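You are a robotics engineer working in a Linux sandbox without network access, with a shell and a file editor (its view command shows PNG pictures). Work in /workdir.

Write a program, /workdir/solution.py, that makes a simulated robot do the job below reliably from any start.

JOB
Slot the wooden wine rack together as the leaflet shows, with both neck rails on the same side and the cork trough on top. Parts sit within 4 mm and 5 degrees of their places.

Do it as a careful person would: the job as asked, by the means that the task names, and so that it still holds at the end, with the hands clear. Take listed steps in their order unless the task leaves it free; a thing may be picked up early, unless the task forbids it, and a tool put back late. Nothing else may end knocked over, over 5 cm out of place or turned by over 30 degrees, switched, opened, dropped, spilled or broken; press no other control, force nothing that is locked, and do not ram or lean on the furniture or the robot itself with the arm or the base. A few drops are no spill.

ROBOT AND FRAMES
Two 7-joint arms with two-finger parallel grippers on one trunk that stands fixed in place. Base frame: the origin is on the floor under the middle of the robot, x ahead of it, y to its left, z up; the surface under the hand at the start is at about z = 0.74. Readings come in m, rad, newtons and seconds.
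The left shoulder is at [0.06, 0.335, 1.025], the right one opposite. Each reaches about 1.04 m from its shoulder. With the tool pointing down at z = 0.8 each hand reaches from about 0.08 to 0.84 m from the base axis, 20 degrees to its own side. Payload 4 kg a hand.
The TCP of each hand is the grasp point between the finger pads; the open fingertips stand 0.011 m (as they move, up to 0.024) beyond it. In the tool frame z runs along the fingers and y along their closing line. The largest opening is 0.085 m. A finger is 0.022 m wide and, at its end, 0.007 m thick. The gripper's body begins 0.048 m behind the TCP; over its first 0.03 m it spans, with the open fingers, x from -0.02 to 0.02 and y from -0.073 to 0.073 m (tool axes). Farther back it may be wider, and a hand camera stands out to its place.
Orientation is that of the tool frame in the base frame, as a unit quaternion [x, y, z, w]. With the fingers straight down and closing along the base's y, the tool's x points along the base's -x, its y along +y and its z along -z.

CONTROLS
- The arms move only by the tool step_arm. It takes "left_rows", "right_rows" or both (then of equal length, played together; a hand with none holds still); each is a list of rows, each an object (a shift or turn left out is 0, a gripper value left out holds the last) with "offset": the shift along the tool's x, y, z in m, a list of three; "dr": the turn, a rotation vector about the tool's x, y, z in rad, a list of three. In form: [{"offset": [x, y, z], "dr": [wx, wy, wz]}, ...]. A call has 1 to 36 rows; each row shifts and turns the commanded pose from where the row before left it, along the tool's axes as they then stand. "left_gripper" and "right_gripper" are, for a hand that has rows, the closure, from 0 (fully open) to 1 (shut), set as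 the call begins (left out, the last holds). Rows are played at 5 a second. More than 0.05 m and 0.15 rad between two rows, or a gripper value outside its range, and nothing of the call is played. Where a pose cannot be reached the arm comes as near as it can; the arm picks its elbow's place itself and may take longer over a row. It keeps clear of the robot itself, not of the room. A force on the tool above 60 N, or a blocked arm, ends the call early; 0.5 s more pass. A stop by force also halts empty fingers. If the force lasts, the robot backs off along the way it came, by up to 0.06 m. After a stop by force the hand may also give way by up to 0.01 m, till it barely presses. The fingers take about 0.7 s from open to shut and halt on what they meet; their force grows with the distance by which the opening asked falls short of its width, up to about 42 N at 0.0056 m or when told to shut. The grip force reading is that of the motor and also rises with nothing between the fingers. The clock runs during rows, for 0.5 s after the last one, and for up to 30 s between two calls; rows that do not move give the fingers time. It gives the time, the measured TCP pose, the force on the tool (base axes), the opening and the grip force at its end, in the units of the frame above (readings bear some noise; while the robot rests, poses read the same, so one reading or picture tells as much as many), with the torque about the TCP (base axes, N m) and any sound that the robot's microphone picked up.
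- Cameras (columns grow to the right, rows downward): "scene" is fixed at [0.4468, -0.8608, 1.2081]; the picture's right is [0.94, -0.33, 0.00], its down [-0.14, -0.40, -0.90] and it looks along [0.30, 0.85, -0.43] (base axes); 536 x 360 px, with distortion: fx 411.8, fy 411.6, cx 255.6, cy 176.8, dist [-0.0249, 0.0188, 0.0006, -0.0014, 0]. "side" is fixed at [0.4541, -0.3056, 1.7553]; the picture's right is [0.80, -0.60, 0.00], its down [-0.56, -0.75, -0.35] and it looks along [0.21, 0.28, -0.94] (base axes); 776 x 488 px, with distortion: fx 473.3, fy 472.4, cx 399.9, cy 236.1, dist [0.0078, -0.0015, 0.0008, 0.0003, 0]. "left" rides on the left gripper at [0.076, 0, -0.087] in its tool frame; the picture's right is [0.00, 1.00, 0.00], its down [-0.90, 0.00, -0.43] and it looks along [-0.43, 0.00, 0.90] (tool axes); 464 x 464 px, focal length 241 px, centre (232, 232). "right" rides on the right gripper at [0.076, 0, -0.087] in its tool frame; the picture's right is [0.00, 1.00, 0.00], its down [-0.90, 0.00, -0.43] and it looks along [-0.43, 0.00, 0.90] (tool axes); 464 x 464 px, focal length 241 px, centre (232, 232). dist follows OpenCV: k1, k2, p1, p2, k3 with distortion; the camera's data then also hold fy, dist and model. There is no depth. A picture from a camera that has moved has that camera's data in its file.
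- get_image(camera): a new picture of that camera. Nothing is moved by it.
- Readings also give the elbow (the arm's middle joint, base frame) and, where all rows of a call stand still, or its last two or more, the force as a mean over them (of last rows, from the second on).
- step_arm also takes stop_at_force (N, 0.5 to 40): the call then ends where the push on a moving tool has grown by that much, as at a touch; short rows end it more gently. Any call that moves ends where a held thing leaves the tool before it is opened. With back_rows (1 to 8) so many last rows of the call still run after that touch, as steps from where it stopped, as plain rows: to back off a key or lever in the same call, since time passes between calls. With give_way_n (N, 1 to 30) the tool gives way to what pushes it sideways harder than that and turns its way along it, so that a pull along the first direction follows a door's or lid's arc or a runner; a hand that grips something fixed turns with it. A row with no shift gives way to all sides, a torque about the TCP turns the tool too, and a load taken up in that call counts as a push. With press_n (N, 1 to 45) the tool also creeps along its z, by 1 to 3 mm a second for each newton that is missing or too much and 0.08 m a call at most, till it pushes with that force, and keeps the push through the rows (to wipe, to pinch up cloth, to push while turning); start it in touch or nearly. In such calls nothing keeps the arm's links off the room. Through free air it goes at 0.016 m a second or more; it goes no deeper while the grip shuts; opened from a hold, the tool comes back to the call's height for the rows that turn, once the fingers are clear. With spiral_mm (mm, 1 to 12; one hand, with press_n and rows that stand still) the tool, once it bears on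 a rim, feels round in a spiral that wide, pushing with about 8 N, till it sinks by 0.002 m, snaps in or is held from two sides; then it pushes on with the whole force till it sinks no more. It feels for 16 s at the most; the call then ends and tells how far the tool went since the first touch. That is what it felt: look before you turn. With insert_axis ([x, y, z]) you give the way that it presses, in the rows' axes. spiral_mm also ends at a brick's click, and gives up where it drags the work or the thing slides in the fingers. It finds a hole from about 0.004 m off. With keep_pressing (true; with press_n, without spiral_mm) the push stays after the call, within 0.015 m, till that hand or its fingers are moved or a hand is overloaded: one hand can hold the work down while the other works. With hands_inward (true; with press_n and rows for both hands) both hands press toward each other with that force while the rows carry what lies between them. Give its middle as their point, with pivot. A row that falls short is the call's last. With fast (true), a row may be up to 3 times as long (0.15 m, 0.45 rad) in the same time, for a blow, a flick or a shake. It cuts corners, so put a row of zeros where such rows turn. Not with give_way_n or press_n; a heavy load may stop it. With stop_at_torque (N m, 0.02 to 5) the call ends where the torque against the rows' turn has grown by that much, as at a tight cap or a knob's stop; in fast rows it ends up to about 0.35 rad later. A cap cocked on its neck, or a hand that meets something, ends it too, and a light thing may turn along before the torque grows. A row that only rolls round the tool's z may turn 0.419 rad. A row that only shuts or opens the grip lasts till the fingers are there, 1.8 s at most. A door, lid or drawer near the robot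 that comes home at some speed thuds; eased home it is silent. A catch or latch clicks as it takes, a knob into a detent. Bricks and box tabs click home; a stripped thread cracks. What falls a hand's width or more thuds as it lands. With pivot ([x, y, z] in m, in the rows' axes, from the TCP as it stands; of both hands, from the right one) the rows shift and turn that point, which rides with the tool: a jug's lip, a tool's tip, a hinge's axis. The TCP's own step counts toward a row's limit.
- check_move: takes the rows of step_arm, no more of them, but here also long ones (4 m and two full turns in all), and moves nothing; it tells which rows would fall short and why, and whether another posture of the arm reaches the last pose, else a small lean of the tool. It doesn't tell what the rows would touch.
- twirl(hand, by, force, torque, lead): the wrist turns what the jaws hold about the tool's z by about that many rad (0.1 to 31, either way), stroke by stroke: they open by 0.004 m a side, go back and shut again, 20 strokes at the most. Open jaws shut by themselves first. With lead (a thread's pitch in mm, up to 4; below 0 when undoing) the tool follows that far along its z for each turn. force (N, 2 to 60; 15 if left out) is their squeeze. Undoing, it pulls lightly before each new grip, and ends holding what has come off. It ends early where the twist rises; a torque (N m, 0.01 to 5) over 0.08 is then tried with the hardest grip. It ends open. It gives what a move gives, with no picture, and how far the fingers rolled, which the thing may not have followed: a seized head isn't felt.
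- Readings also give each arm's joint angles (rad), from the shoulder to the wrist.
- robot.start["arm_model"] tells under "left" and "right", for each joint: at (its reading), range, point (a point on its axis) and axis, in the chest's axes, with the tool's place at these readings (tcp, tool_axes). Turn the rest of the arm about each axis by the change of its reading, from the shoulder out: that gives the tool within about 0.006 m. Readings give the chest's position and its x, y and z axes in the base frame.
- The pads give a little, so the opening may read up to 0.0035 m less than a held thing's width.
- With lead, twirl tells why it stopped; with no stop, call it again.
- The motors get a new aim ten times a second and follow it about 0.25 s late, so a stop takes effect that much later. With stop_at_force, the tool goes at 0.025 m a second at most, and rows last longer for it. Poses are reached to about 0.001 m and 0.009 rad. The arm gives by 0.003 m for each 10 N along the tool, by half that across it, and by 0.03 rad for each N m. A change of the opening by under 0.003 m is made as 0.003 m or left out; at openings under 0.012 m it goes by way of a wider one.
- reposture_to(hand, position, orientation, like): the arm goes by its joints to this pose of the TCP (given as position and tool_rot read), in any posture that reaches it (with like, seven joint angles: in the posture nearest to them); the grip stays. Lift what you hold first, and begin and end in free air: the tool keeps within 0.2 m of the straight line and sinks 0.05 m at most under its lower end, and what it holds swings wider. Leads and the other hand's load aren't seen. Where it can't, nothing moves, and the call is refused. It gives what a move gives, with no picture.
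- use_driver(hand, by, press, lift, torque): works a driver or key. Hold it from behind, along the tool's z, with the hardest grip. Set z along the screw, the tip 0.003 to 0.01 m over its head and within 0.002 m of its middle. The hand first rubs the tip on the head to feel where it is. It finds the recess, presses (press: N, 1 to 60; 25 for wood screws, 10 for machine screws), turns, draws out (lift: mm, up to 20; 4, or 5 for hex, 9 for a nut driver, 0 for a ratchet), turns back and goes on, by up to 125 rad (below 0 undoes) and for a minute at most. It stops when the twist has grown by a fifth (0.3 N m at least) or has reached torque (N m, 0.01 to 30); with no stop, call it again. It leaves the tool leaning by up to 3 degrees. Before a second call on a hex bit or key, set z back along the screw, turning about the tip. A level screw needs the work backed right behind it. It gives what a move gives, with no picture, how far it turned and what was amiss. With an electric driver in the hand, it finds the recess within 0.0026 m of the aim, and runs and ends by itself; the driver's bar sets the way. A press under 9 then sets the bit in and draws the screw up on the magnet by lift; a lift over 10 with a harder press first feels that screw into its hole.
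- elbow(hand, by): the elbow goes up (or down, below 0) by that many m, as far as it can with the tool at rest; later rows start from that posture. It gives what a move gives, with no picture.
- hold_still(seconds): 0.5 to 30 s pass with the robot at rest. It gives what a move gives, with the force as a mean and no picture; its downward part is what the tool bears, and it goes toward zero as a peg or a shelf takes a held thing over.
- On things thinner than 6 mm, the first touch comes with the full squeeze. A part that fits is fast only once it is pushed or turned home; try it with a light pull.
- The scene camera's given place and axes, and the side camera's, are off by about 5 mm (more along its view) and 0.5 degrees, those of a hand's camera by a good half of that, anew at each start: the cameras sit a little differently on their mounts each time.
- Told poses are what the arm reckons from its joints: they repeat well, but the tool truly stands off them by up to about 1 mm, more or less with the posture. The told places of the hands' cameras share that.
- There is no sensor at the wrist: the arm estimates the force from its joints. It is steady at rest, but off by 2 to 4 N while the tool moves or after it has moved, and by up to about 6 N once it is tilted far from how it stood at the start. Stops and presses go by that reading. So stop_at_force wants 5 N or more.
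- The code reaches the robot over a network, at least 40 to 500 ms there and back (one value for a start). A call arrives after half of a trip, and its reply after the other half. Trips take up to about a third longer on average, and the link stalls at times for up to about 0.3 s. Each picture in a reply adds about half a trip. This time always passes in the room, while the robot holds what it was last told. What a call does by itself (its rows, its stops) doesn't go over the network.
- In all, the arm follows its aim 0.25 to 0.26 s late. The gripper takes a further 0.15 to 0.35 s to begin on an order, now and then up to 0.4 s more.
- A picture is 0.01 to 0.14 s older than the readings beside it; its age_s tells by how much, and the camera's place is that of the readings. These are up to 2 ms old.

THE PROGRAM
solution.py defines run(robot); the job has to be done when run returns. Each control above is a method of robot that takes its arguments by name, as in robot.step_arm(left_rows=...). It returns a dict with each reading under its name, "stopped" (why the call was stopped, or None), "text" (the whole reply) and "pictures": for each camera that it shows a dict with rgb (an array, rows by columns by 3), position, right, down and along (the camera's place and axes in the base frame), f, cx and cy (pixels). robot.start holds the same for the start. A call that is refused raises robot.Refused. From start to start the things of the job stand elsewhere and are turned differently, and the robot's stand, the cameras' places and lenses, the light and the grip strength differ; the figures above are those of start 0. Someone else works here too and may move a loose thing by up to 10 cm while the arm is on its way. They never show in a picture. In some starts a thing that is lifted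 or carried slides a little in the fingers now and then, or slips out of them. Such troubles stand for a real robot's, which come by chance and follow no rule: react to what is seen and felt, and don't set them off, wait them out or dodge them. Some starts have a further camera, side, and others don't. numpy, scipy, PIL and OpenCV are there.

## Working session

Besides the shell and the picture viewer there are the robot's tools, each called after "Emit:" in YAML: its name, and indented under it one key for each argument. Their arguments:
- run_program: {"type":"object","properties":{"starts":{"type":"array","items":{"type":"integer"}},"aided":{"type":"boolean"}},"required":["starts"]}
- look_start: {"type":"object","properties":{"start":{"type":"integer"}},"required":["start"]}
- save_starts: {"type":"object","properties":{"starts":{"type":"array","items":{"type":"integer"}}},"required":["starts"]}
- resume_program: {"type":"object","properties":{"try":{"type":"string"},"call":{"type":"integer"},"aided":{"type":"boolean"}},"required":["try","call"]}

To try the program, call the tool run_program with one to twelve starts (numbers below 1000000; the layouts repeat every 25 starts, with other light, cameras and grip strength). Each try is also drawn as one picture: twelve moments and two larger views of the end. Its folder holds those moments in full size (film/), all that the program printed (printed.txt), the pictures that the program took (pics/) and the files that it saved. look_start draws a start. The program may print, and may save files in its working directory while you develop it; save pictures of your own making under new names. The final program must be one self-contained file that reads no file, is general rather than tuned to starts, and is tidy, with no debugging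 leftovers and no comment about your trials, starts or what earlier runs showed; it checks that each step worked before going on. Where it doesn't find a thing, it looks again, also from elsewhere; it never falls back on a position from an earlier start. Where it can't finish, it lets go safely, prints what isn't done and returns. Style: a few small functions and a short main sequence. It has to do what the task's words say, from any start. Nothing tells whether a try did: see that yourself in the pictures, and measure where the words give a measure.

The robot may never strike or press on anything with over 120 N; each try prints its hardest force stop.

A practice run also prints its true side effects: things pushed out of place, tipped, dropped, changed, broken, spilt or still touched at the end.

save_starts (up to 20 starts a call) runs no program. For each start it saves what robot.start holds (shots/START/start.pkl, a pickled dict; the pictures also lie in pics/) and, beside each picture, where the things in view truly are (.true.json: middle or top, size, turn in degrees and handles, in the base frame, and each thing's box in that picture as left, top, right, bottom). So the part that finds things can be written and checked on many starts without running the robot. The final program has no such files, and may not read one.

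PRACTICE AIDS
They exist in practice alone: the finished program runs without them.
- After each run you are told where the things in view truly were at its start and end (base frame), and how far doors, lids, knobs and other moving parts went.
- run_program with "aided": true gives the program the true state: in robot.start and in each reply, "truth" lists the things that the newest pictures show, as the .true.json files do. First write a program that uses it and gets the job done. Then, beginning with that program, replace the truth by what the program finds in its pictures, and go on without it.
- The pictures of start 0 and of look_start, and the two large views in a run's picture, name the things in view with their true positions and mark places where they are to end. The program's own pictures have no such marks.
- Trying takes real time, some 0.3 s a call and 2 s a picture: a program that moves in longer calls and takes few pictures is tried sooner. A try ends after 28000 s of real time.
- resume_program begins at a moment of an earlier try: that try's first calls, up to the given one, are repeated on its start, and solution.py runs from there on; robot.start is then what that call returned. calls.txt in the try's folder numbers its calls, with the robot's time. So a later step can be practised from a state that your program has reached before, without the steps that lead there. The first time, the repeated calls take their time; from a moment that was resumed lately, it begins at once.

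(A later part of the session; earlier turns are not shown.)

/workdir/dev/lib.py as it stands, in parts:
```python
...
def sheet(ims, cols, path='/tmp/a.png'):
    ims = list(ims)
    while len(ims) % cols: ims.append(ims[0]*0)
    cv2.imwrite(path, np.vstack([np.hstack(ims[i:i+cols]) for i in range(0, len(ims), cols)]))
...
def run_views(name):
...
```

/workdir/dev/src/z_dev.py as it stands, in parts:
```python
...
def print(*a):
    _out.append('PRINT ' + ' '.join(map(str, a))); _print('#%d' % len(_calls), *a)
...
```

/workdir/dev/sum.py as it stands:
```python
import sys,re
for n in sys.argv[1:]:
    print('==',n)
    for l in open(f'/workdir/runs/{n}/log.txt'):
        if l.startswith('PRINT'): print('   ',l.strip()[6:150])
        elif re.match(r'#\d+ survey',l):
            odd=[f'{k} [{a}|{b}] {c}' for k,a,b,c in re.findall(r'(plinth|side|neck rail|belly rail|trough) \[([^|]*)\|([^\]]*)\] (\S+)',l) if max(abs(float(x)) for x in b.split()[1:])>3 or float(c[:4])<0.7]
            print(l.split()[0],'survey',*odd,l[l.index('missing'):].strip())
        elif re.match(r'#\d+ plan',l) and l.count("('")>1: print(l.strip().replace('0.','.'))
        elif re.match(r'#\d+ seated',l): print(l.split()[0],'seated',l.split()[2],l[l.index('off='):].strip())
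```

```bash
cd /workdir; grep -E "leant|REFUSED" runs/019_*/log.txt | cut -c1-300 | head; python3 dev/sum.py 019_start135 019_start130 | cut -c1-330 | grep -v seated
```

```text
== 019_start135
#39 survey missing=[]
    Setback: injected drop of the neck rail from 101 mm
#91 survey neck rail [680.9 47.9 768.4|-0.3 0.0 -89.8] 0.91(1442) trough [678.3 -519.6 764.0|-0.6 1.1 -10.6] 0.80(544) missing=[]
#192 plan moves=[('left', [-.074, -.017, .0, -1.561, .206, -.206]), ('right', [.096, -.0, .017, -.0, -2.094, -.0]), ('left', [-.0, .0, .013, 3.067, -.0, .68])]
    Setback: the left hand didn't get there (stopped in row 4 (left hand): the held thing left the tool; the commanded pose is now the measured one)
#225 survey trough [677.9 -519.9 762.6|-0.4 -0.2 -10.3] 0.75(544) neck rail [683.6 48.2 768.3|-0.7 -0.0 -89.6] 0.89(2032) missing=[]
#225 plan moves=[('left', [.012, -.017, .0, -1.561, .206, -.206]), ('right', [.087, -.0, .021, -.0, -2.443, -.0]), ('left', [-.005, .0, .012, 2.996, -.0, .945])]
    Setback: the left hand didn't get there (stopped in row 4 (left hand): the held thing left the tool; the commanded pose is now the measured one)
#253 survey trough [678.2 -520.3 762.0|-0.2 -1.0 -10.2] 0.75(544) neck rail [682.8 49.6 768.5|-0.8 -0.0 -89.8] 0.89(1968) missing=[]
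#253 plan moves=[('left', [.005, -.015, .0, -1.571, -.0, -.0]), ('right', [-.096, -.0, -.017, .0, 1.047, .0]), ('left', [-.003, .0, .013, 3.035, -.0, .813])]
    Setback: injected drop of the side from 106 mm
#378 survey trough [678.6 -520.5 760.1|-0.4 -0.3 -11.7] 0.69(2186) side [683.7 -440.4 813.5|-0.4 -0.0 25.2] 0.83(1689) missing=['side']
#414 survey trough [678.2 -521.0 757.4|-0.4 0.1 -10.8] 0.63(3763) side [683.6 -440.5 813.4|-0.4 -0.1 25.2] 0.92(2500) side [679.0 -470.3 806.4|-0.3 -0.1 5.8] 0.94(2121) missing=[]
#414 plan moves=[('right', [-.065, .013, .065, 1.584, -1.584, .914]), ('left', [.087, -.0, .047, -.0, -2.443, -.0]), ('right', [-.005, .0, .034, 2.996, -.0, .945])]
    Setback: the right hand didn't get there (stopped in row 5 (right hand): the held thing left the tool; the commanded pose is now the measured on
#516 survey side [682.8 -523.9 779.8|1.6 -0.1 89.9] 0.94(1744) missing=['trough']
#516 plan moves=[('right', [-.065, .003, .061, 1.209, -1.209, 1.209]), ('left', [.087, -.0, .047, -.0, -2.443, -.0]), ('right', [-.003, .0, .035, 3.035, -.0, .813])]
#613 survey missing=[]
    Setback: injected drop of the trough from -521 mm
#652 survey missing=[]
#674 survey missing=[]
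#674 plan moves=[('left', [.085, -.0, .014, -.0, -2.443, -.0]), ('right', [-.001, .0, .015, 3.035, -.0, .813])]
    Setback: the left hand didn't get there (stopped in row 6 (left hand): the arm was blocked (hand on something outside); the commanded pose is no
#682 survey belly rail [634.7 -221.8 914.1|-29.8 0.0 0.0] 0.00(0)/0.92(308) side [763.7 -197.7 976.1|60.2 -0.0 0.0] 0.00(0)/0.79(269) trough [698.1 -324.3 777.9|157.2 -0.0 0.1] 0.00(0)/0.84(546) missing=[]
#697 survey missing=[]
#697 plan moves=[('left', [.085, -.0, .014, -.0, -2.443, -.0]), ('right', [-.001, .0, .015, 3.035, -.0, .813])]
    Setback: the left hand didn't get there (out of reach)
#705 survey belly rail [635.4 -220.4 914.6|-30.1 0.0 -0.1] 0.00(0)/0.80(366) side [764.7 -197.0 976.3|59.9 0.1 0.0] 0.00(0)/0.82(265) trough [699.0 -323.6 777.7|157.2 0.0 -0.0] 0.00(0)/0.88(546) missing=['side']
#707 survey belly rail [635.3 -220.5 914.9|-30.1 0.0 -0.2] 0.00(0)/0.81(367) side [764.6 -197.0 976.6|59.9 0.2 0.0] 0.00(0)/0.81(264) trough [698.8 -323.6 777.8|157.2 0.0 -0.0] 0.00(0)/0.89(546) missing=['side']
#734 survey neck rail [720.7 -73.3 914.5|-30.1 0.0 -0.3] 0.68(1963) missing=['side']
    Setback: no side is in sight and in reach
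#736 survey belly rail [635.0 -220.5 915.2|-30.1 0.0 -0.2] 0.00(0)/0.81(366) side [764.3 -196.8 976.9|59.9 0.2 0.0] 0.00(0)/0.81(265) trough [698.6 -323.7 778.5|157.2 -0.0 -0.1] 0.00(0)/0.85(546) missing=['side']
#768 survey trough [689.5 -332.8 783.4|164.6 -4.5 -11.9] 0.92(591) missing=['plinth', 'side', 'neck rail', 'belly rail']
#795 survey missing=['plinth', 'side', 'neck rail', 'belly rail']
    Setback: the parts aren't found
#822 survey neck rail [608.7 -30.9 780.6|-2.3 0.3 1.0] 0.62(2894) missing=['plinth', 'side', 'neck rail', 'belly rail']
#850 survey neck rail [608.4 -30.7 780.2|-2.2 0.2 1.0] 0.63(2828) missing=['plinth', 'side', 'neck rail', 'belly rail']
#876 survey neck rail [607.9 -30.6 780.0|-2.3 0.2 1.0] 0.61(2908) missing=['plinth', 'side', 'neck rail', 'belly rail']
    Setback: the parts aren't found
#903 survey neck rail [608.2 -30.6 779.8|-2.2 0.2 1.0] 0.63(2839) side [966.6 -248.9 802.0|89.2 -6.3 30.6] 0.60(2323) missing=['plinth', 'side', 'neck rail', 'belly rail']
#928 survey neck rail [608.7 -31.1 779.9|-2.2 0.1 1.0] 0.63(2785) belly rail [602.6 -197.0 791.0|177.9 -0.1 0.1] 0.69(2718) missing=['plinth', 'side', 'neck rail', 'belly rail']
#955 survey neck rail [608.6 -30.8 779.9|-2.2 0.1 1.0] 0.61(2864) missing=['plinth', 'side', 'neck rail', 'belly rail']
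    Setback: the parts aren't found
    Not in place: neck rail, belly rail, side, side, neck rail, belly rail, side, side, trough
== 019_start130
#38 survey missing=[]
    Setback: injected drop of the side from -599 mm
#162 survey plinth [679.7 -74.1 765.7|60.1 0.2 -0.1] 0.67(5123) missing=['side']
#196 survey side [746.9 -97.5 784.5|-34.1 -11.0 -89.3] 0.90(3329) missing=[]
#196 plan moves=[('right', [-.065, -.009, -.061, -1.209, -1.209, -1.209]), ('left', [-.096, .0, .043, 2.721, -.0, 1.571]), ('right', [.003, -.0, .039, -.0, -2.618, -.0])]
    Setback: the fingers didn't get hold of the side
#241 survey side [774.6 -80.2 783.3|-14.7 -10.2 -91.1] 0.86(3410) missing=['neck rail']
#275 survey side [774.9 -80.2 783.3|-14.6 -10.1 -91.2] 0.86(3069) neck rail [741.8 7.0 798.2|-19.6 -2.2 -8.0] 0.94(3013) missing=[]
    Setback: a neck rail was in the way
#308 survey side [773.9 -80.7 783.1|-15.0 -10.1 -91.1] 0.87(1428) missing=[]
#308 plan moves=[('right', [-.065, -.009, -.061, -1.209, -1.209, -1.209]), ('left', [.091, .0, .045, 3.142, .0, .0]), ('right', [-.007, .0, .042, 2.952, -.0, 1.074])]
    Setback: the side isn't seen in the hand
#365 survey side [775.2 -81.6 783.9|-18.2 -11.0 89.8] 0.91(3385) missing=[]
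#365 plan moves=[('right', [-.065, .009, .061, 1.209, 1.209, -1.209]), ('left', [-.087, .0, -.047, .0, .698, .0]), ('right', [-.005, .0, .042, 2.996, -.0, .945])]
    Setback: the side isn't seen in the hand
#419 survey side [779.0 -119.7 786.8|-20.3 -12.6 -89.9] 0.90(3053) missing=[]
    Setback: no side is in sight and in reach
#451 survey side [681.8 -341.9 805.1|-0.8 0.0 -0.0] 0.00(0)/0.98(256) side [682.4 -293.9 805.5|-0.8 -0.1 -0.1] 0.00(0)/0.87(261) side [681.2 -390.2 805.2|-0.8 0.0 -0.3] 0.00(0)/0.95(280) trough [680.8 -446.9 761.3|-0.7 -0.0 -0.1] 0.00(0)/0.82(623) side [779.5 -119.1 786.4|-20.2 -12.6 -89.9] 0.88(316)/0.94(298) missing=[]
    Setback: no side is in sight and in reach
#453 survey side [681.9 -342.1 805.2|-0.7 0.0 -0.0] 0.00(0)/0.98(240) side [682.5 -294.2 805.5|-0.8 -0.1 -0.1] 0.00(0)/0.89(261) side [681.3 -390.5 805.2|-0.8 0.0 -0.3] 0.00(0)/0.95(254) trough [681.0 -447.3 761.3|-0.7 -0.0 -0.1] 0.00(0)/0.82(623) side [779.5 -119.4 786.3|-20.2 -12.6 -89.9] 0.88(315)/0.93(298) missing=[]
    Setback: no side is in sight and in reach
#455 survey side [682.0 -342.2 805.2|-0.8 0.0 -0.0] 0.00(0)/0.97(239) side [682.5 -294.3 805.4|-0.7 -0.0 -0.1] 0.00(0)/0.89(261) side [681.3 -390.5 805.2|-0.8 0.0 -0.3] 0.00(0)/0.95(256) trough [681.0 -447.3 761.3|-0.7 -0.0 -0.1] 0.00(0)/0.82(623) side [779.5 -119.4 786.2|-20.2 -12.6 -89.9] 0.89(315)/0.93(298) missing=[]
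    Setback: no side is in sight and in reach
#457 survey side [681.8 -342.2 805.2|-0.8 0.0 -0.0] 0.00(0)/0.97(239) side [682.5 -294.3 805.4|-0.7 -0.0 -0.1] 0.00(0)/0.89(261) side [681.2 -390.5 805.2|-0.8 0.0 -0.3] 0.00(0)/0.94(253) trough [681.0 -447.3 761.2|-0.7 -0.0 -0.1] 0.00(0)/0.82(623) side [779.5 -119.5 786.1|-20.2 -12.6 -90.0] 0.89(315)/0.93(298) missing=[]
    Setback: no side is in sight and in reach
#459 survey side [681.7 -342.2 805.2|-0.8 0.0 -0.0] 0.00(0)/0.97(239) side [682.5 -294.3 805.4|-0.8 -0.0 -0.1] 0.00(0)/0.88(261) side [681.2 -390.5 805.2|-0.8 0.0 -0.3] 0.00(0)/0.94(253) trough [680.9 -447.3 761.2|-0.7 -0.0 -0.1] 0.00(0)/0.82(623) side [779.5 -119.4 786.1|-20.2 -12.6 -90.0] 0.88(315)/0.93(298) missing=[]
    Setback: no side is in sight and in reach
#461 survey side [681.8 -342.2 805.2|-0.7 0.0 -0.0] 0.00(0)/0.97(239) side [682.4 -294.3 805.4|-0.8 -0.0 -0.1] 0.00(0)/0.88(261) side [681.1 -390.5 805.2|-0.8 0.0 -0.3] 0.00(0)/0.94(253) trough [680.9 -447.4 761.2|-0.7 -0.0 -0.1] 0.00(0)/0.81(623) side [779.5 -119.4 786.0|-20.2 -12.6 -90.0] 0.88(315)/0.93(298) missing=[]
    Setback: no side is in sight and in reach
    Not in place: side, side, neck rail, belly rail, side, side, trough
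```

View /workdir/runs/019_start135/film.png

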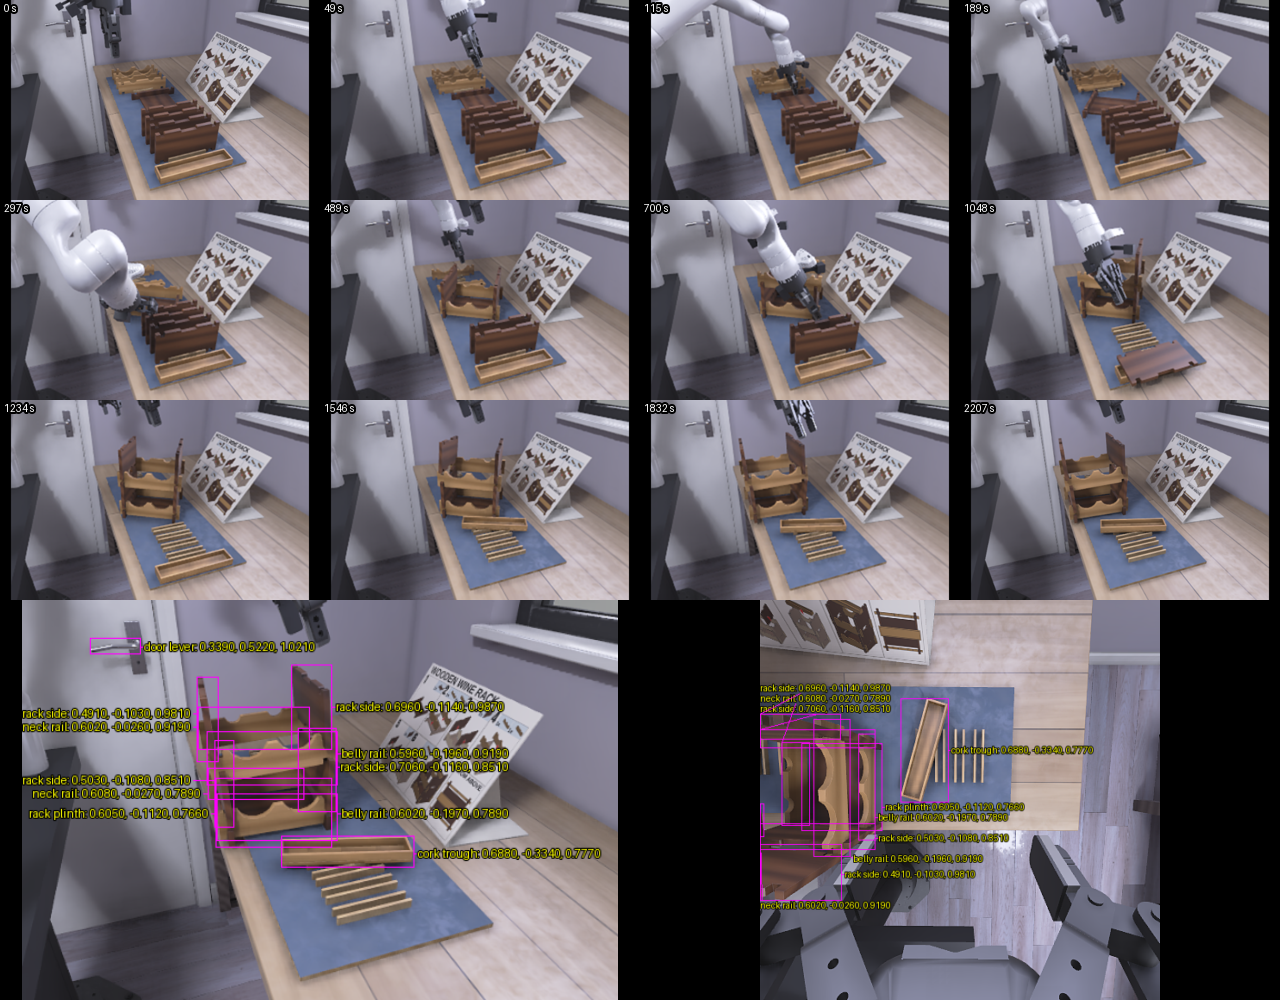

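```bash
cd /workdir; s(){ awk -v a=$2 -v b=$3 '{n=$1; sub("#","",n)} (n+0>=a && n+0<=b)' runs/$1/log.txt | grep -v survey | cut -c1-${4:-200}; }; s 019_start135 674 679; s 019_start135 697 701; grep "#674 survey" runs/019_start135/log.txt | grep -o "trough [^)]*)";  echo; s 019_start130 197 202; echo; s 019_start130 309 326
```

```text
#674 plan moves=[('left', [0.085, -0.0, 0.014, -0.0, -2.443, -0.0]), ('right', [-0.001, 0.0, 0.015, 3.035, -0.0, 0.813])]
#674 route up=0.0 down=0.165 nearest=0.02
  675 t1469 repo l n0 [668.7 51.7 1105.7|-9.8 -28.9 -176.4] F[0.4, 0.5, 1.0] o84.9 g0 e[0.25, 0.22, 1.38] j[0.3, 1.1, -0.4]
  676 t1471 repo l n0 [578.6 -273.1 1011.5|-22.7 -39.8 -180.0] F[0.2, -1.3, -0.7] o84.9 g0 e[0.24, 0.07, 1.3] j[0.5, 0.9, -0.8]
  677 t1474 step l n6 [584.0 -281.8 898.6|-26.5 -40.8 -174.7] F[1.3, 0.5, 0.9] o84.9 g0 e[0.23, 0.02, 1.26] j[0.6, 0.7, -1.0]stops so far: 1 stopped in row 6 (left hand): the arm was blocked (hand on 
#677 route up=0.105 down=0.0 nearest=0.019
  678 t1476 step l n4 [583.0 -281.0 1000.7|-25.9 -41.1 -176.2] F[-0.1, -0.2, 0.3] o84.9 g0 e[0.23, 0.05, 1.29] j[0.5, 0.9, -0.8]stops so far: 1
  679 t1478 repo l n0 [674.2 49.3 1102.3|-10.7 -29.2 -174.5] F[0.8, -0.1, -1.3] o84.9 g0 e[0.26, 0.22, 1.38] j[0.3, 1.1, -0.5]stops so far: 1
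#697 plan moves=[('left', [0.085, -0.0, 0.014, -0.0, -2.443, -0.0]), ('right', [-0.001, 0.0, 0.015, 3.035, -0.0, 0.813])]
#697 route up=0.0 down=0.165 nearest=0.02
  698 t1534 repo l n0 [668.5 51.1 1105.7|-9.7 -28.9 -176.4] F[1.0, 0.0, -0.4] o84.9 g0 e[0.25, 0.23, 1.38] j[0.3, 1.1, -0.5]stops so far: 1
  699 t1536 repo l n0 [577.9 -273.9 1010.2|-22.8 -40.1 -179.8] F[-0.2, 1.5, 1.0] o84.9 g0 e[0.23, 0.07, 1.3] j[0.5, 0.9, -0.8]stops so far: 1
  700 t1538 step l n6 [576.7 -276.3 850.9|-23.2 -40.2 -179.5] F[-2.3, -5.2, 3.2] o84.9 g0 e[0.24, 0.02, 1.25] j[0.6, 0.5, -1.1]stops so far: 1
#700 route up=0.165 down=0.0 nearest=0.024
  701 t1541 step l n6 [579.8 -273.4 1010.8|-22.8 -40.0 180.0] F[0.3, 0.0, -1.1] o84.9 g0 e[0.23, 0.07, 1.3] j[0.5, 0.9, -0.8]stops so far: 1
#701 route up=0.0 down=0.0 nearest=0.021
trough [698.7 -324.1 777.8|157.2 -0.0 0.1] 0.88(2746)

  197 t460 repo r n0 [647.1 -102.9 848.0|56.0 -0.4 169.1] F[-1.2, -1.9, 1.0] o84.8 g0 e[0.35, -0.2, 1.3] j[0.2, 1.0, 0.4]
#198 confirm side [746.9 -97.1 784.6|-34.2 -11.1 -89.1] 0.92(236)
  199 t462 step r n3 [650.9 -106.1 824.1|55.9 -0.7 169.3] F[-1.5, -0.4, 0.8] o84.8 g0 e[0.36, -0.2, 1.29] j[0.2, 0.9, 0.4]
  200 t464 step r n11 [658.5 -110.3 779.7|55.9 -0.8 168.7] F[-0.5, -1.0, 2.1] o84.8 g0 e[0.38, -0.19, 1.27] j[0.2, 0.8, 0.4]
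  201 t466 step r n1 [659.8 -110.9 783.4|56.2 -0.9 168.8] F[-0.6, -0.7, 4.2] o15.3 g20 e[0.38, -0.19, 1.27] j[0.2, 0.9, 0.4]
  202 t468 step r n1 [659.6 -111.1 783.3|56.3 -0.6 169.0] F[-1.3, -2.4, 0.9] o85.3 g0 e[0.38, -0.19, 1.27] j[0.2, 0.9, 0.4]

  309 t765 repo r n0 [682.7 -116.9 850.6|74.9 1.0 169.8] F[-0.2, -1.6, -0.3] o85.3 g0 e[0.37, -0.22, 1.29] j[0.2, 1.0, 0.8]
#310 confirm side [773.2 -80.0 782.7|-15.0 -10.1 -91.0] 0.95(238)
  311 t767 step r n3 [686.4 -118.6 825.1|74.9 1.1 169.9] F[-0.7, -1.3, 0.1] o85.3 g0 e[0.38, -0.21, 1.27] j[0.2, 1.0, 0.8]
  312 t769 step r n10 [693.9 -121.5 780.7|74.9 1.1 169.9] F[-0.7, -1.7, 0.1] o85.3 g0 e[0.4, -0.21, 1.25] j[0.2, 0.9, 0.8]
  313 t771 step r n1 [693.6 -121.4 780.9|74.9 1.0 170.0] F[-1.6, -1.4, 1.4] o79.2 g20 e[0.4, -0.21, 1.25] j[0.2, 0.9, 0.8]
#313 route up=0.255 down=0.074 nearest=0.026
  314 t776 step r n10 [693.8 -122.2 1036.0|75.0 1.2 170.1] F[0.2, -0.9, -1.4] o79.2 g20 e[0.36, -0.22, 1.3] j[0.2, 1.6, 0.9]
  315 t778 repo r n0 [651.8 -248.8 1025.4|88.8 -9.2 179.5] F[0.9, -0.8, -1.4] o79.2 g19 e[0.33, -0.32, 1.34] j[-0.1, 1.5, 1.5]
  316 t781 repo r n0 [594.1 -338.8 1035.6|101.0 -24.8 173.5] F[0.2, -0.8, -0.9] o79.2 g19 e[0.28, -0.4, 1.37] j[-0.4, 1.5, 2.1]
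  317 t782 step r n4 [594.5 -338.6 961.4|101.4 -24.7 172.9] F[1.1, -1.0, -0.4] o79.2 g20 e[0.3, -0.4, 1.36] j[-0.5, 1.3, 2.2]
#317 route up=0.0 down=0.0 nearest=0.086
  318 t785 repo l n0 [654.9 50.5 1103.0|-1.4 -15.6 144.7] F[3.1, 0.1, 1.3] o85.3 g0 e[0.28, 0.29, 1.38] j[-0.6, 1.2, 0.1]
  319 t788 repo l n0 [712.4 -129.6 1057.1|8.3 -6.0 115.2] F[2.0, 1.2, 0.6] o85.3 g0 e[0.38, 0.24, 1.29] j[-1.2, 1.0, 0.2]
  320 t790 step l n1 [712.5 -129.0 1058.0|8.2 -6.3 115.0] F[2.1, 1.9, -0.2] o44.4 g0 e[0.38, 0.24, 1.29] j[-1.2, 1.0, 0.2]
#322 measure side [643.6 -261.7 1029.6|8.6 -4.6 -69.6] 0.28(69)/0.48(320) plinth [709.7 -76.8 765.9|69.3 0.1 -0.1] 0.83(457)/0.83(29) held=[1.5, -34.9, 27.5, -80.0, 8.4, 32.6]
#322 make way
#322 route up=0.0 down=0.0 nearest=0.04
  323 t796 repo l n0 [654.6 50.5 1103.5|-1.3 -15.5 145.1] F[1.4, 0.2, -0.3] o44.0 g0 e[0.28, 0.29, 1.38] j[-0.6, 1.2, 0.1]
  324 t798 repo l n0 [580.3 300.0 1180.1|-0.1 -19.9 179.8] F[1.7, -0.6, -0.2] o44.0 g0 e[0.16, 0.33, 1.43] j[0.0, 1.3, -0.1]
#324 route up=0.074 down=0.225 nearest=0.026
  325 t802 step r n4 [594.4 -339.1 1036.4|101.4 -24.7 172.9] F[-0.5, -0.7, -1.4] o79.2 g20 e[0.28, -0.4, 1.38] j[-0.4, 1.5, 2.1]
  326 t804 repo r n0 [652.5 -248.3 1024.3|88.9 -9.3 179.7] F[-0.2, -0.9, -0.9] o79.2 g20 e[0.34, -0.32, 1.34] j[-0.2, 1.5, 1.5]
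```

```bash
cd /workdir; cat > /tmp/v.py <<'EOF'
exec(open('/workdir/dev/lib.py').read())
V,_=run_views('019_start130'); ks=[k for k in V if 197<=k<=202 or 309<=k<=322]; print(ks)
sheet([V[k].rgb[:,:,::-1] for k in ks],4)
EOF
python3 /tmp/v.py
```

```text
[198, 310, 321, 322]
```

View /tmp/a.png

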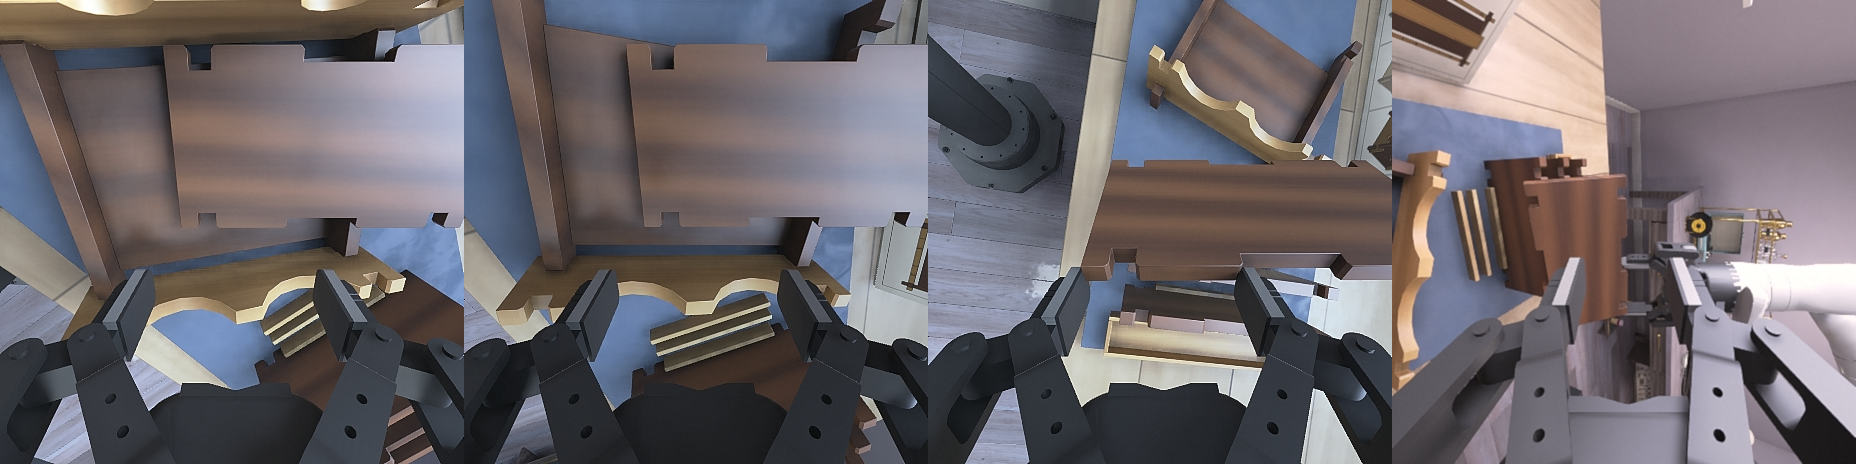

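```bash
cd /workdir; wc -l dev/src/*; cat dev/src/a_geometry.py
```

```text
  273 dev/src/a_geometry.py
  155 dev/src/b_vision.py
  239 dev/src/c_search.py
  199 dev/src/d_arms.py
  230 dev/src/e_plan.py
  262 dev/src/f_task.py
   59 dev/src/z_dev.py
 1417 total
"""Slots the wooden wine rack together.

The parts are found by fitting their edges to the hand cameras' pictures. The plinth is set
askew between the other parts, so that its rails point to the left arm and its sides to the
right one. Each part is then picked up, measured together with the rack from both hands,
lowered into its notches and checked.
"""
import itertools
from collections import namedtuple
from contextlib import suppress
from functools import lru_cache

import cv2
import numpy as np
from scipy.spatial import cKDTree
from scipy.spatial.transform import Rotation

HANDS = ("left", "right")
OTHER = {"left": "right", "right": "left"}
UP, QUARTER = np.array([0.0, 0.0, 1.0]), np.pi / 2
TABLE_Z, BOARD_Z = 0.740, 0.749
FULL_OPENING, FINGER = 0.0853, 0.022
THICK, SLOT, SLOT_DEPTH, CHAMFER = 0.012, 0.0132, 0.012, 0.002
RAIL_AT, SIDE_AT, TROUGH_NOTCH, TROUGH_DEPTH = 0.085, 0.100, 0.0512, 0.008


# ------------------------------------------------------------------ frames

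def frame(position=(0, 0, 0), turn=(0, 0, 0)):
    pose = np.eye(4)
    pose[:3, :3] = Rotation.from_rotvec(turn).as_matrix()
    pose[:3, 3] = position
    return pose


def frames(positions, rotations):
    poses = np.tile(np.eye(4), (len(positions), 1, 1))
    poses[:, :3, :3], poses[:, :3, 3] = rotations.as_matrix(), positions
    return poses


def inverse(pose):
    return np.linalg.inv(pose)


def length(vectors):
    return np.linalg.norm(vectors, axis=-1)


def carry(pose, points):
    return np.asarray(points) @ pose[:3, :3].T + pose[:3, 3]


def step_between(a, b):
    """Shift and turn from pose a to pose b, in a's axes."""
    step = inverse(a) @ b
    return np.r_[step[:3, 3], Rotation.from_matrix(step[:3, :3]).as_rotvec()]


def gap(a, b):
    step = step_between(a, b)
    return np.linalg.norm(step[:3]), np.linalg.norm(step[3:])


def between(a, b, share):
    step = step_between(a, b) * share
    return a @ frame(step[:3], step[3:])


def shifted(pose, shift):
    return frame(shift) @ pose


def raised(pose, height):
    return shifted(pose, height * UP)


def backed(tool, distance):
    return tool @ frame((0, 0, -distance))


def heading(pose):
    return np.arctan2(pose[1, 0], pose[0, 0])


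def level(position, yaw):
    return frame(position, yaw * UP)


def tool_pose(position, yaw, tilt):
    """Fingers down, then tilted forward along yaw (degrees), with the camera on the upper side."""
    return level(position, np.radians(yaw)) @ frame(turn=(0, -np.radians(tilt), 0)) @ UPSIDE_DOWN


HALF_TURN, UPSIDE_DOWN = level((0, 0, 0), np.pi), frame(turn=(np.pi, 0, 0))


# ------------------------------------------------------------------ shapes

class Solid:
    """A union of prisms: outlines in the x-z plane, each drawn out from y0 to y1."""

    def __init__(self, prisms):
        self.prisms = [(np.array(outline, float), y0, y1) for outline, y0, y1 in prisms]
        corners = np.array([(x, y, z) for outline, *ys in self.prisms for x, z in outline for y in ys])
        self.low, self.high = corners.min(0), corners.max(0)
        self.boxes = [(np.insert(outline.min(0), 1, y0), np.insert(outline.max(0), 1, y1))
                      for outline, y0, y1 in self.prisms]

    def blocks(self, points, eye):
        """Which of the lines from the points to the eye pass through the solid."""
        rays = eye - points
        rays[np.abs(rays) < 1e-9] = 1e-9
        hidden = np.zeros(len(points), bool)
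        for (outline, _, _), (low, high) in zip(self.prisms, self.boxes):
            ends = np.sort([(low - points) / rays, (high - points) / rays], axis=0)
            enter, leave = np.maximum(ends[0].max(1) - 1e-6, 0), np.minimum(ends[1].min(1) + 1e-6, 1)
            near = np.flatnonzero((enter < leave) & ~hidden)
            if len(near):
                run = crossings(outline, points[near][:, ::2], rays[near][:, ::2])
                ahead = run > enter[near, None]
                hidden[near] = (ahead.sum(1) % 2 == 1) | (ahead & (run < leave[near, None])).any(1)
        return hidden

    def holds(self, points):
        inside = np.zeros(len(points), bool)
        for outline, y0, y1 in self.prisms:
            near = np.flatnonzero((points[:, 1] > y0) & (points[:, 1] < y1))
            run = crossings(outline, points[near][:, ::2], np.tile([0.37, 0.93], (len(near), 1)))
            inside[near] |= (run > 0).sum(1) % 2 == 1
        return inside

    def distance(self, points):
        """From each point to the nearest prism's box; below 0 inside it."""
        beyond = np.array([np.maximum(low - points, points - high) for low, high in self.boxes])
        return (np.linalg.norm(np.maximum(beyond, 0), axis=-1) + np.minimum(beyond.max(-1), 0)).min(0)

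    def edge_points(self, spacing):
        """Points along the prisms' edges, with the edges' directions."""
        points, tangents = [], []
        for outline, y0, y1 in self.prisms:
            for before, a, b in zip(np.roll(outline, 1, 0), outline, np.roll(outline, -1, 0)):
                lines = [((a[0], y, a[1]), (b[0], y, b[1])) for y in (y0, y1)]
                if (a - before) @ (b - a) < 0.85 * np.linalg.norm(a - before) * np.linalg.norm(b - a):
                    lines.append(((a[0], y0, a[1]), (a[0], y1, a[1])))
                for start, end in np.array(lines):
                    count = max(1, round(length(end - start) / spacing))
                    points.append(start + np.outer((np.arange(count) + 0.5) / count, end - start))
                    tangents.append(np.tile((end - start) / length(end - start), (count, 1)))
        return np.vstack(points), np.vstack(tangents)


def crossings(outline, starts, rays):
    """How far along each ray it crosses each side of the outline (-1 where it doesn't)."""
    offset = outline[None] - starts[:, None]
    beside = offset[..., 0] * rays[:, None, 1] - offset[..., 1] * rays[:, None, 0]
    ahead = (offset * rays[:, None]).sum(2) / (rays ** 2).sum(1)[:, None]
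    beside_next, ahead_next = np.roll(beside, -1, 1), np.roll(ahead, -1, 1)
    crossed = (beside > 0) != (beside_next > 0)
    share = beside / np.where(crossed, beside - beside_next, 1)
    return np.where(crossed, ahead + share * (ahead_next - ahead), -1)


class Shape(Solid):
    """A kind of part, with the edges that a camera can see on it."""

    def __init__(self, prisms):
        super().__init__(prisms)
        points, tangents = self.edge_points(0.003)
        across = np.cross(tangents, (0.3, 0.5, 0.8))
        across /= np.linalg.norm(across, axis=1)[:, None]
        angles = np.linspace(0, 2 * np.pi, 24, endpoint=False)
        ring = np.cos(angles)[:, None, None] * across + np.sin(angles)[:, None, None] * np.cross(tangents, across)
        filled = self.holds((points + 0.0004 * ring).reshape(-1, 3)).reshape(24, -1)
        outward = -(ring * filled[..., None]).sum(0)
        real = (np.abs(filled.mean(0) - 0.5) > 0.1) & (filled.mean(0) < 0.9)
        self.points, self.tangents = points[real], tangents[real]
        self.outward = outward[real] / np.linalg.norm(outward[real], axis=1)[:, None]
        lengthwise = np.abs(self.tangents[:, 0]) > 0.95
        self.landmarks = np.concatenate([np.random.default_rng(0).choice(np.flatnonzero(group), 40, replace=False)
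                                         for group in (lengthwise, ~lengthwise)])


def notch(x, width=SLOT, depth=SLOT_DEPTH):
    half = [(width / 2 + CHAMFER, 0), (width / 2, CHAMFER), (width / 2, depth)]
    return [(x - a, d) for a, d in half] + [(x + a, d) for a, d in half[::-1]]


def scallop(x, width, depth):
    radius = (width ** 2 / 4 + depth ** 2) / (2 * depth)
    angles = np.linspace(-1, 1, 11) * np.arcsin(width / 2 / radius)
    return [(x + radius * np.sin(a), radius * np.cos(a) - radius + depth) for a in angles]


def plank(span, height, top=(), bottom=(), middle=0.0):
    """An outline with cuts, given as (x, depth) from left to right, in its top and bottom."""
    ends = [(-span / 2, 0)], [(span / 2, 0)]
    return ([(x, middle + height / 2 - d) for x, d in [*ends[0], *top, *ends[1]]]
            + [(x, middle - height / 2 + d) for x, d in [*ends[0], *bottom, *ends[1]][::-1]])


def slotted(span, height, slots_at, top, bottom=()):
    cuts = ([*notch(-slots_at), *between_slots, *notch(slots_at)] for between_slots in (top, bottom))
    return Shape([(plank(span, height, *cuts), -THICK / 2, THICK / 2)])


BAR = plank(0.210, 0.034, notch(-RAIL_AT) + notch(RAIL_AT))
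TRAY = plank(0.236, 0.024, [(-0.113, 0), (-0.113, 0.017), (0.113, 0.017), (0.113, 0)])
SHAPES = {
    "plinth": Shape([(BAR, -0.106, -0.094), (BAR, 0.094, 0.106),
                     (plank(0.140, 0.009, middle=-0.0125), -0.094, 0.094)]),
    "neck rail": slotted(0.240, 0.060, SIDE_AT, scallop(-0.046, 0.0325, 0.013) + scallop(0.046, 0.0325, 0.013)),
    "belly rail": slotted(0.240, 0.060, SIDE_AT, scallop(-0.046, 0.0725, 0.024) + scallop(0.046, 0.0725, 0.024)),
    "side": slotted(0.210, 0.112, RAIL_AT, *[notch(0, TROUGH_NOTCH, TROUGH_DEPTH)] * 2),
    "trough": Shape([(plank(0.236, 0.024), -0.025, -0.020), (plank(0.236, 0.024), 0.020, 0.025),
                     (TRAY, -0.020, 0.020)]),
    "rail holder": Shape([(plank(0.100, 0.012), -0.0127, -0.007), (plank(0.100, 0.012), 0.007, 0.0127)]),
    "side holder": Shape([(plank(0.130, 0.016), -0.0127, -0.007), (plank(0.130, 0.016), 0.007, 0.0127)]),
}
KIT = {"plinth": 1, "side": 4, "neck rail": 2, "belly rail": 2, "trough": 1}
RAIL_Z, SIDE_Z, TIER, TROUGH_Z = 0.023, 0.085, 0.124, 0.269
STEPS = [(kind, level((x, y, z + lift), yaw)) for lift in (0, TIER) for kind, x, y, z, yaw in (
    ("neck rail", RAIL_AT, 0, RAIL_Z, QUARTER), ("belly rail", -RAIL_AT, 0, RAIL_Z, QUARTER),
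    ("side", 0, -SIDE_AT, SIDE_Z, 0), ("side", 0, SIDE_AT, SIDE_Z, 0))] + [("trough", level((0, 0, TROUGH_Z), QUARTER))]
HAND_AXES = level((0, 0, 0), np.pi / 2)


def fingertip(opening):
    """How far the fingertips stand beyond the TCP."""
    return np.sqrt(0.0575 ** 2 - (opening / 2 - 0.0057) ** 2) - 0.033


@lru_cache
def hand_solid(opening, camera=True):
    """The gripper, the wrist and the camera, in HAND_AXES of the tool frame (x along the closing line)."""
    pad, tip, crank = opening / 2, fingertip(opening), -0.063 - 0.28 * opening
    knuckle = tip - 0.0445
    finger = [(pad, knuckle), (pad, tip), (pad + 0.007, tip), (pad + 0.013, knuckle + 0.007)]
    inner_link = [(pad + 0.001, knuckle + 0.005), (pad + 0.013, knuckle + 0.005), (0.020, -0.078), (0.007, -0.078)]
    outer_link = [(pad + 0.007, knuckle + 0.009), (pad + 0.029, knuckle - 0.003), (0.063 + 0.1 * opening, crank + 0.002),
                  (0.063 + 0.1 * opening, crank - 0.008), (0.030, -0.092), (0.015, -0.078)]
    prisms = [([(side * x, z) for x, z in outline], -width, width) for side in (-1, 1)
              for outline, width in ((finger, FINGER / 2), (inner_link, 0.0195), (outer_link, 0.0135))]
    prisms += [(plank(0.050, 0.040, middle=-0.097), -0.096, -0.056)] * camera
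    return Solid(prisms + [(plank(0.045, 0.030, middle=-0.063), -0.020, 0.020),
                           (plank(0.075, 0.080, middle=-0.115), -0.0375, 0.0375),
                           (plank(0.030, 0.033, middle=-0.100), 0.030, 0.054),
                           (plank(0.090, 0.220, middle=-0.245), -0.045, 0.045)])


Obstacle = namedtuple("Obstacle", "shape pose")
LEAFLET, WALL = Solid([([(0.17, 0), (2, 0), (2, 1), (0.17, 1)], -2, 2)]), Solid([(plank(4, 4), 0.2, 2)])


def hand_at(tool, opening, camera=True):
    return Obstacle(hand_solid(opening, camera), tool @ HAND_AXES)


class Part:
    def __init__(self, kind, pose):
        self.kind, self.shape, self.pose = kind, SHAPES[kind], pose

    @property
    def centre(self):
        return self.pose[:3, 3]

    @property
    def points(self):
        return carry(self.pose, self.shape.points)

    @property
    def upright(self):
        return self.pose[2, 2] > 0.999
```

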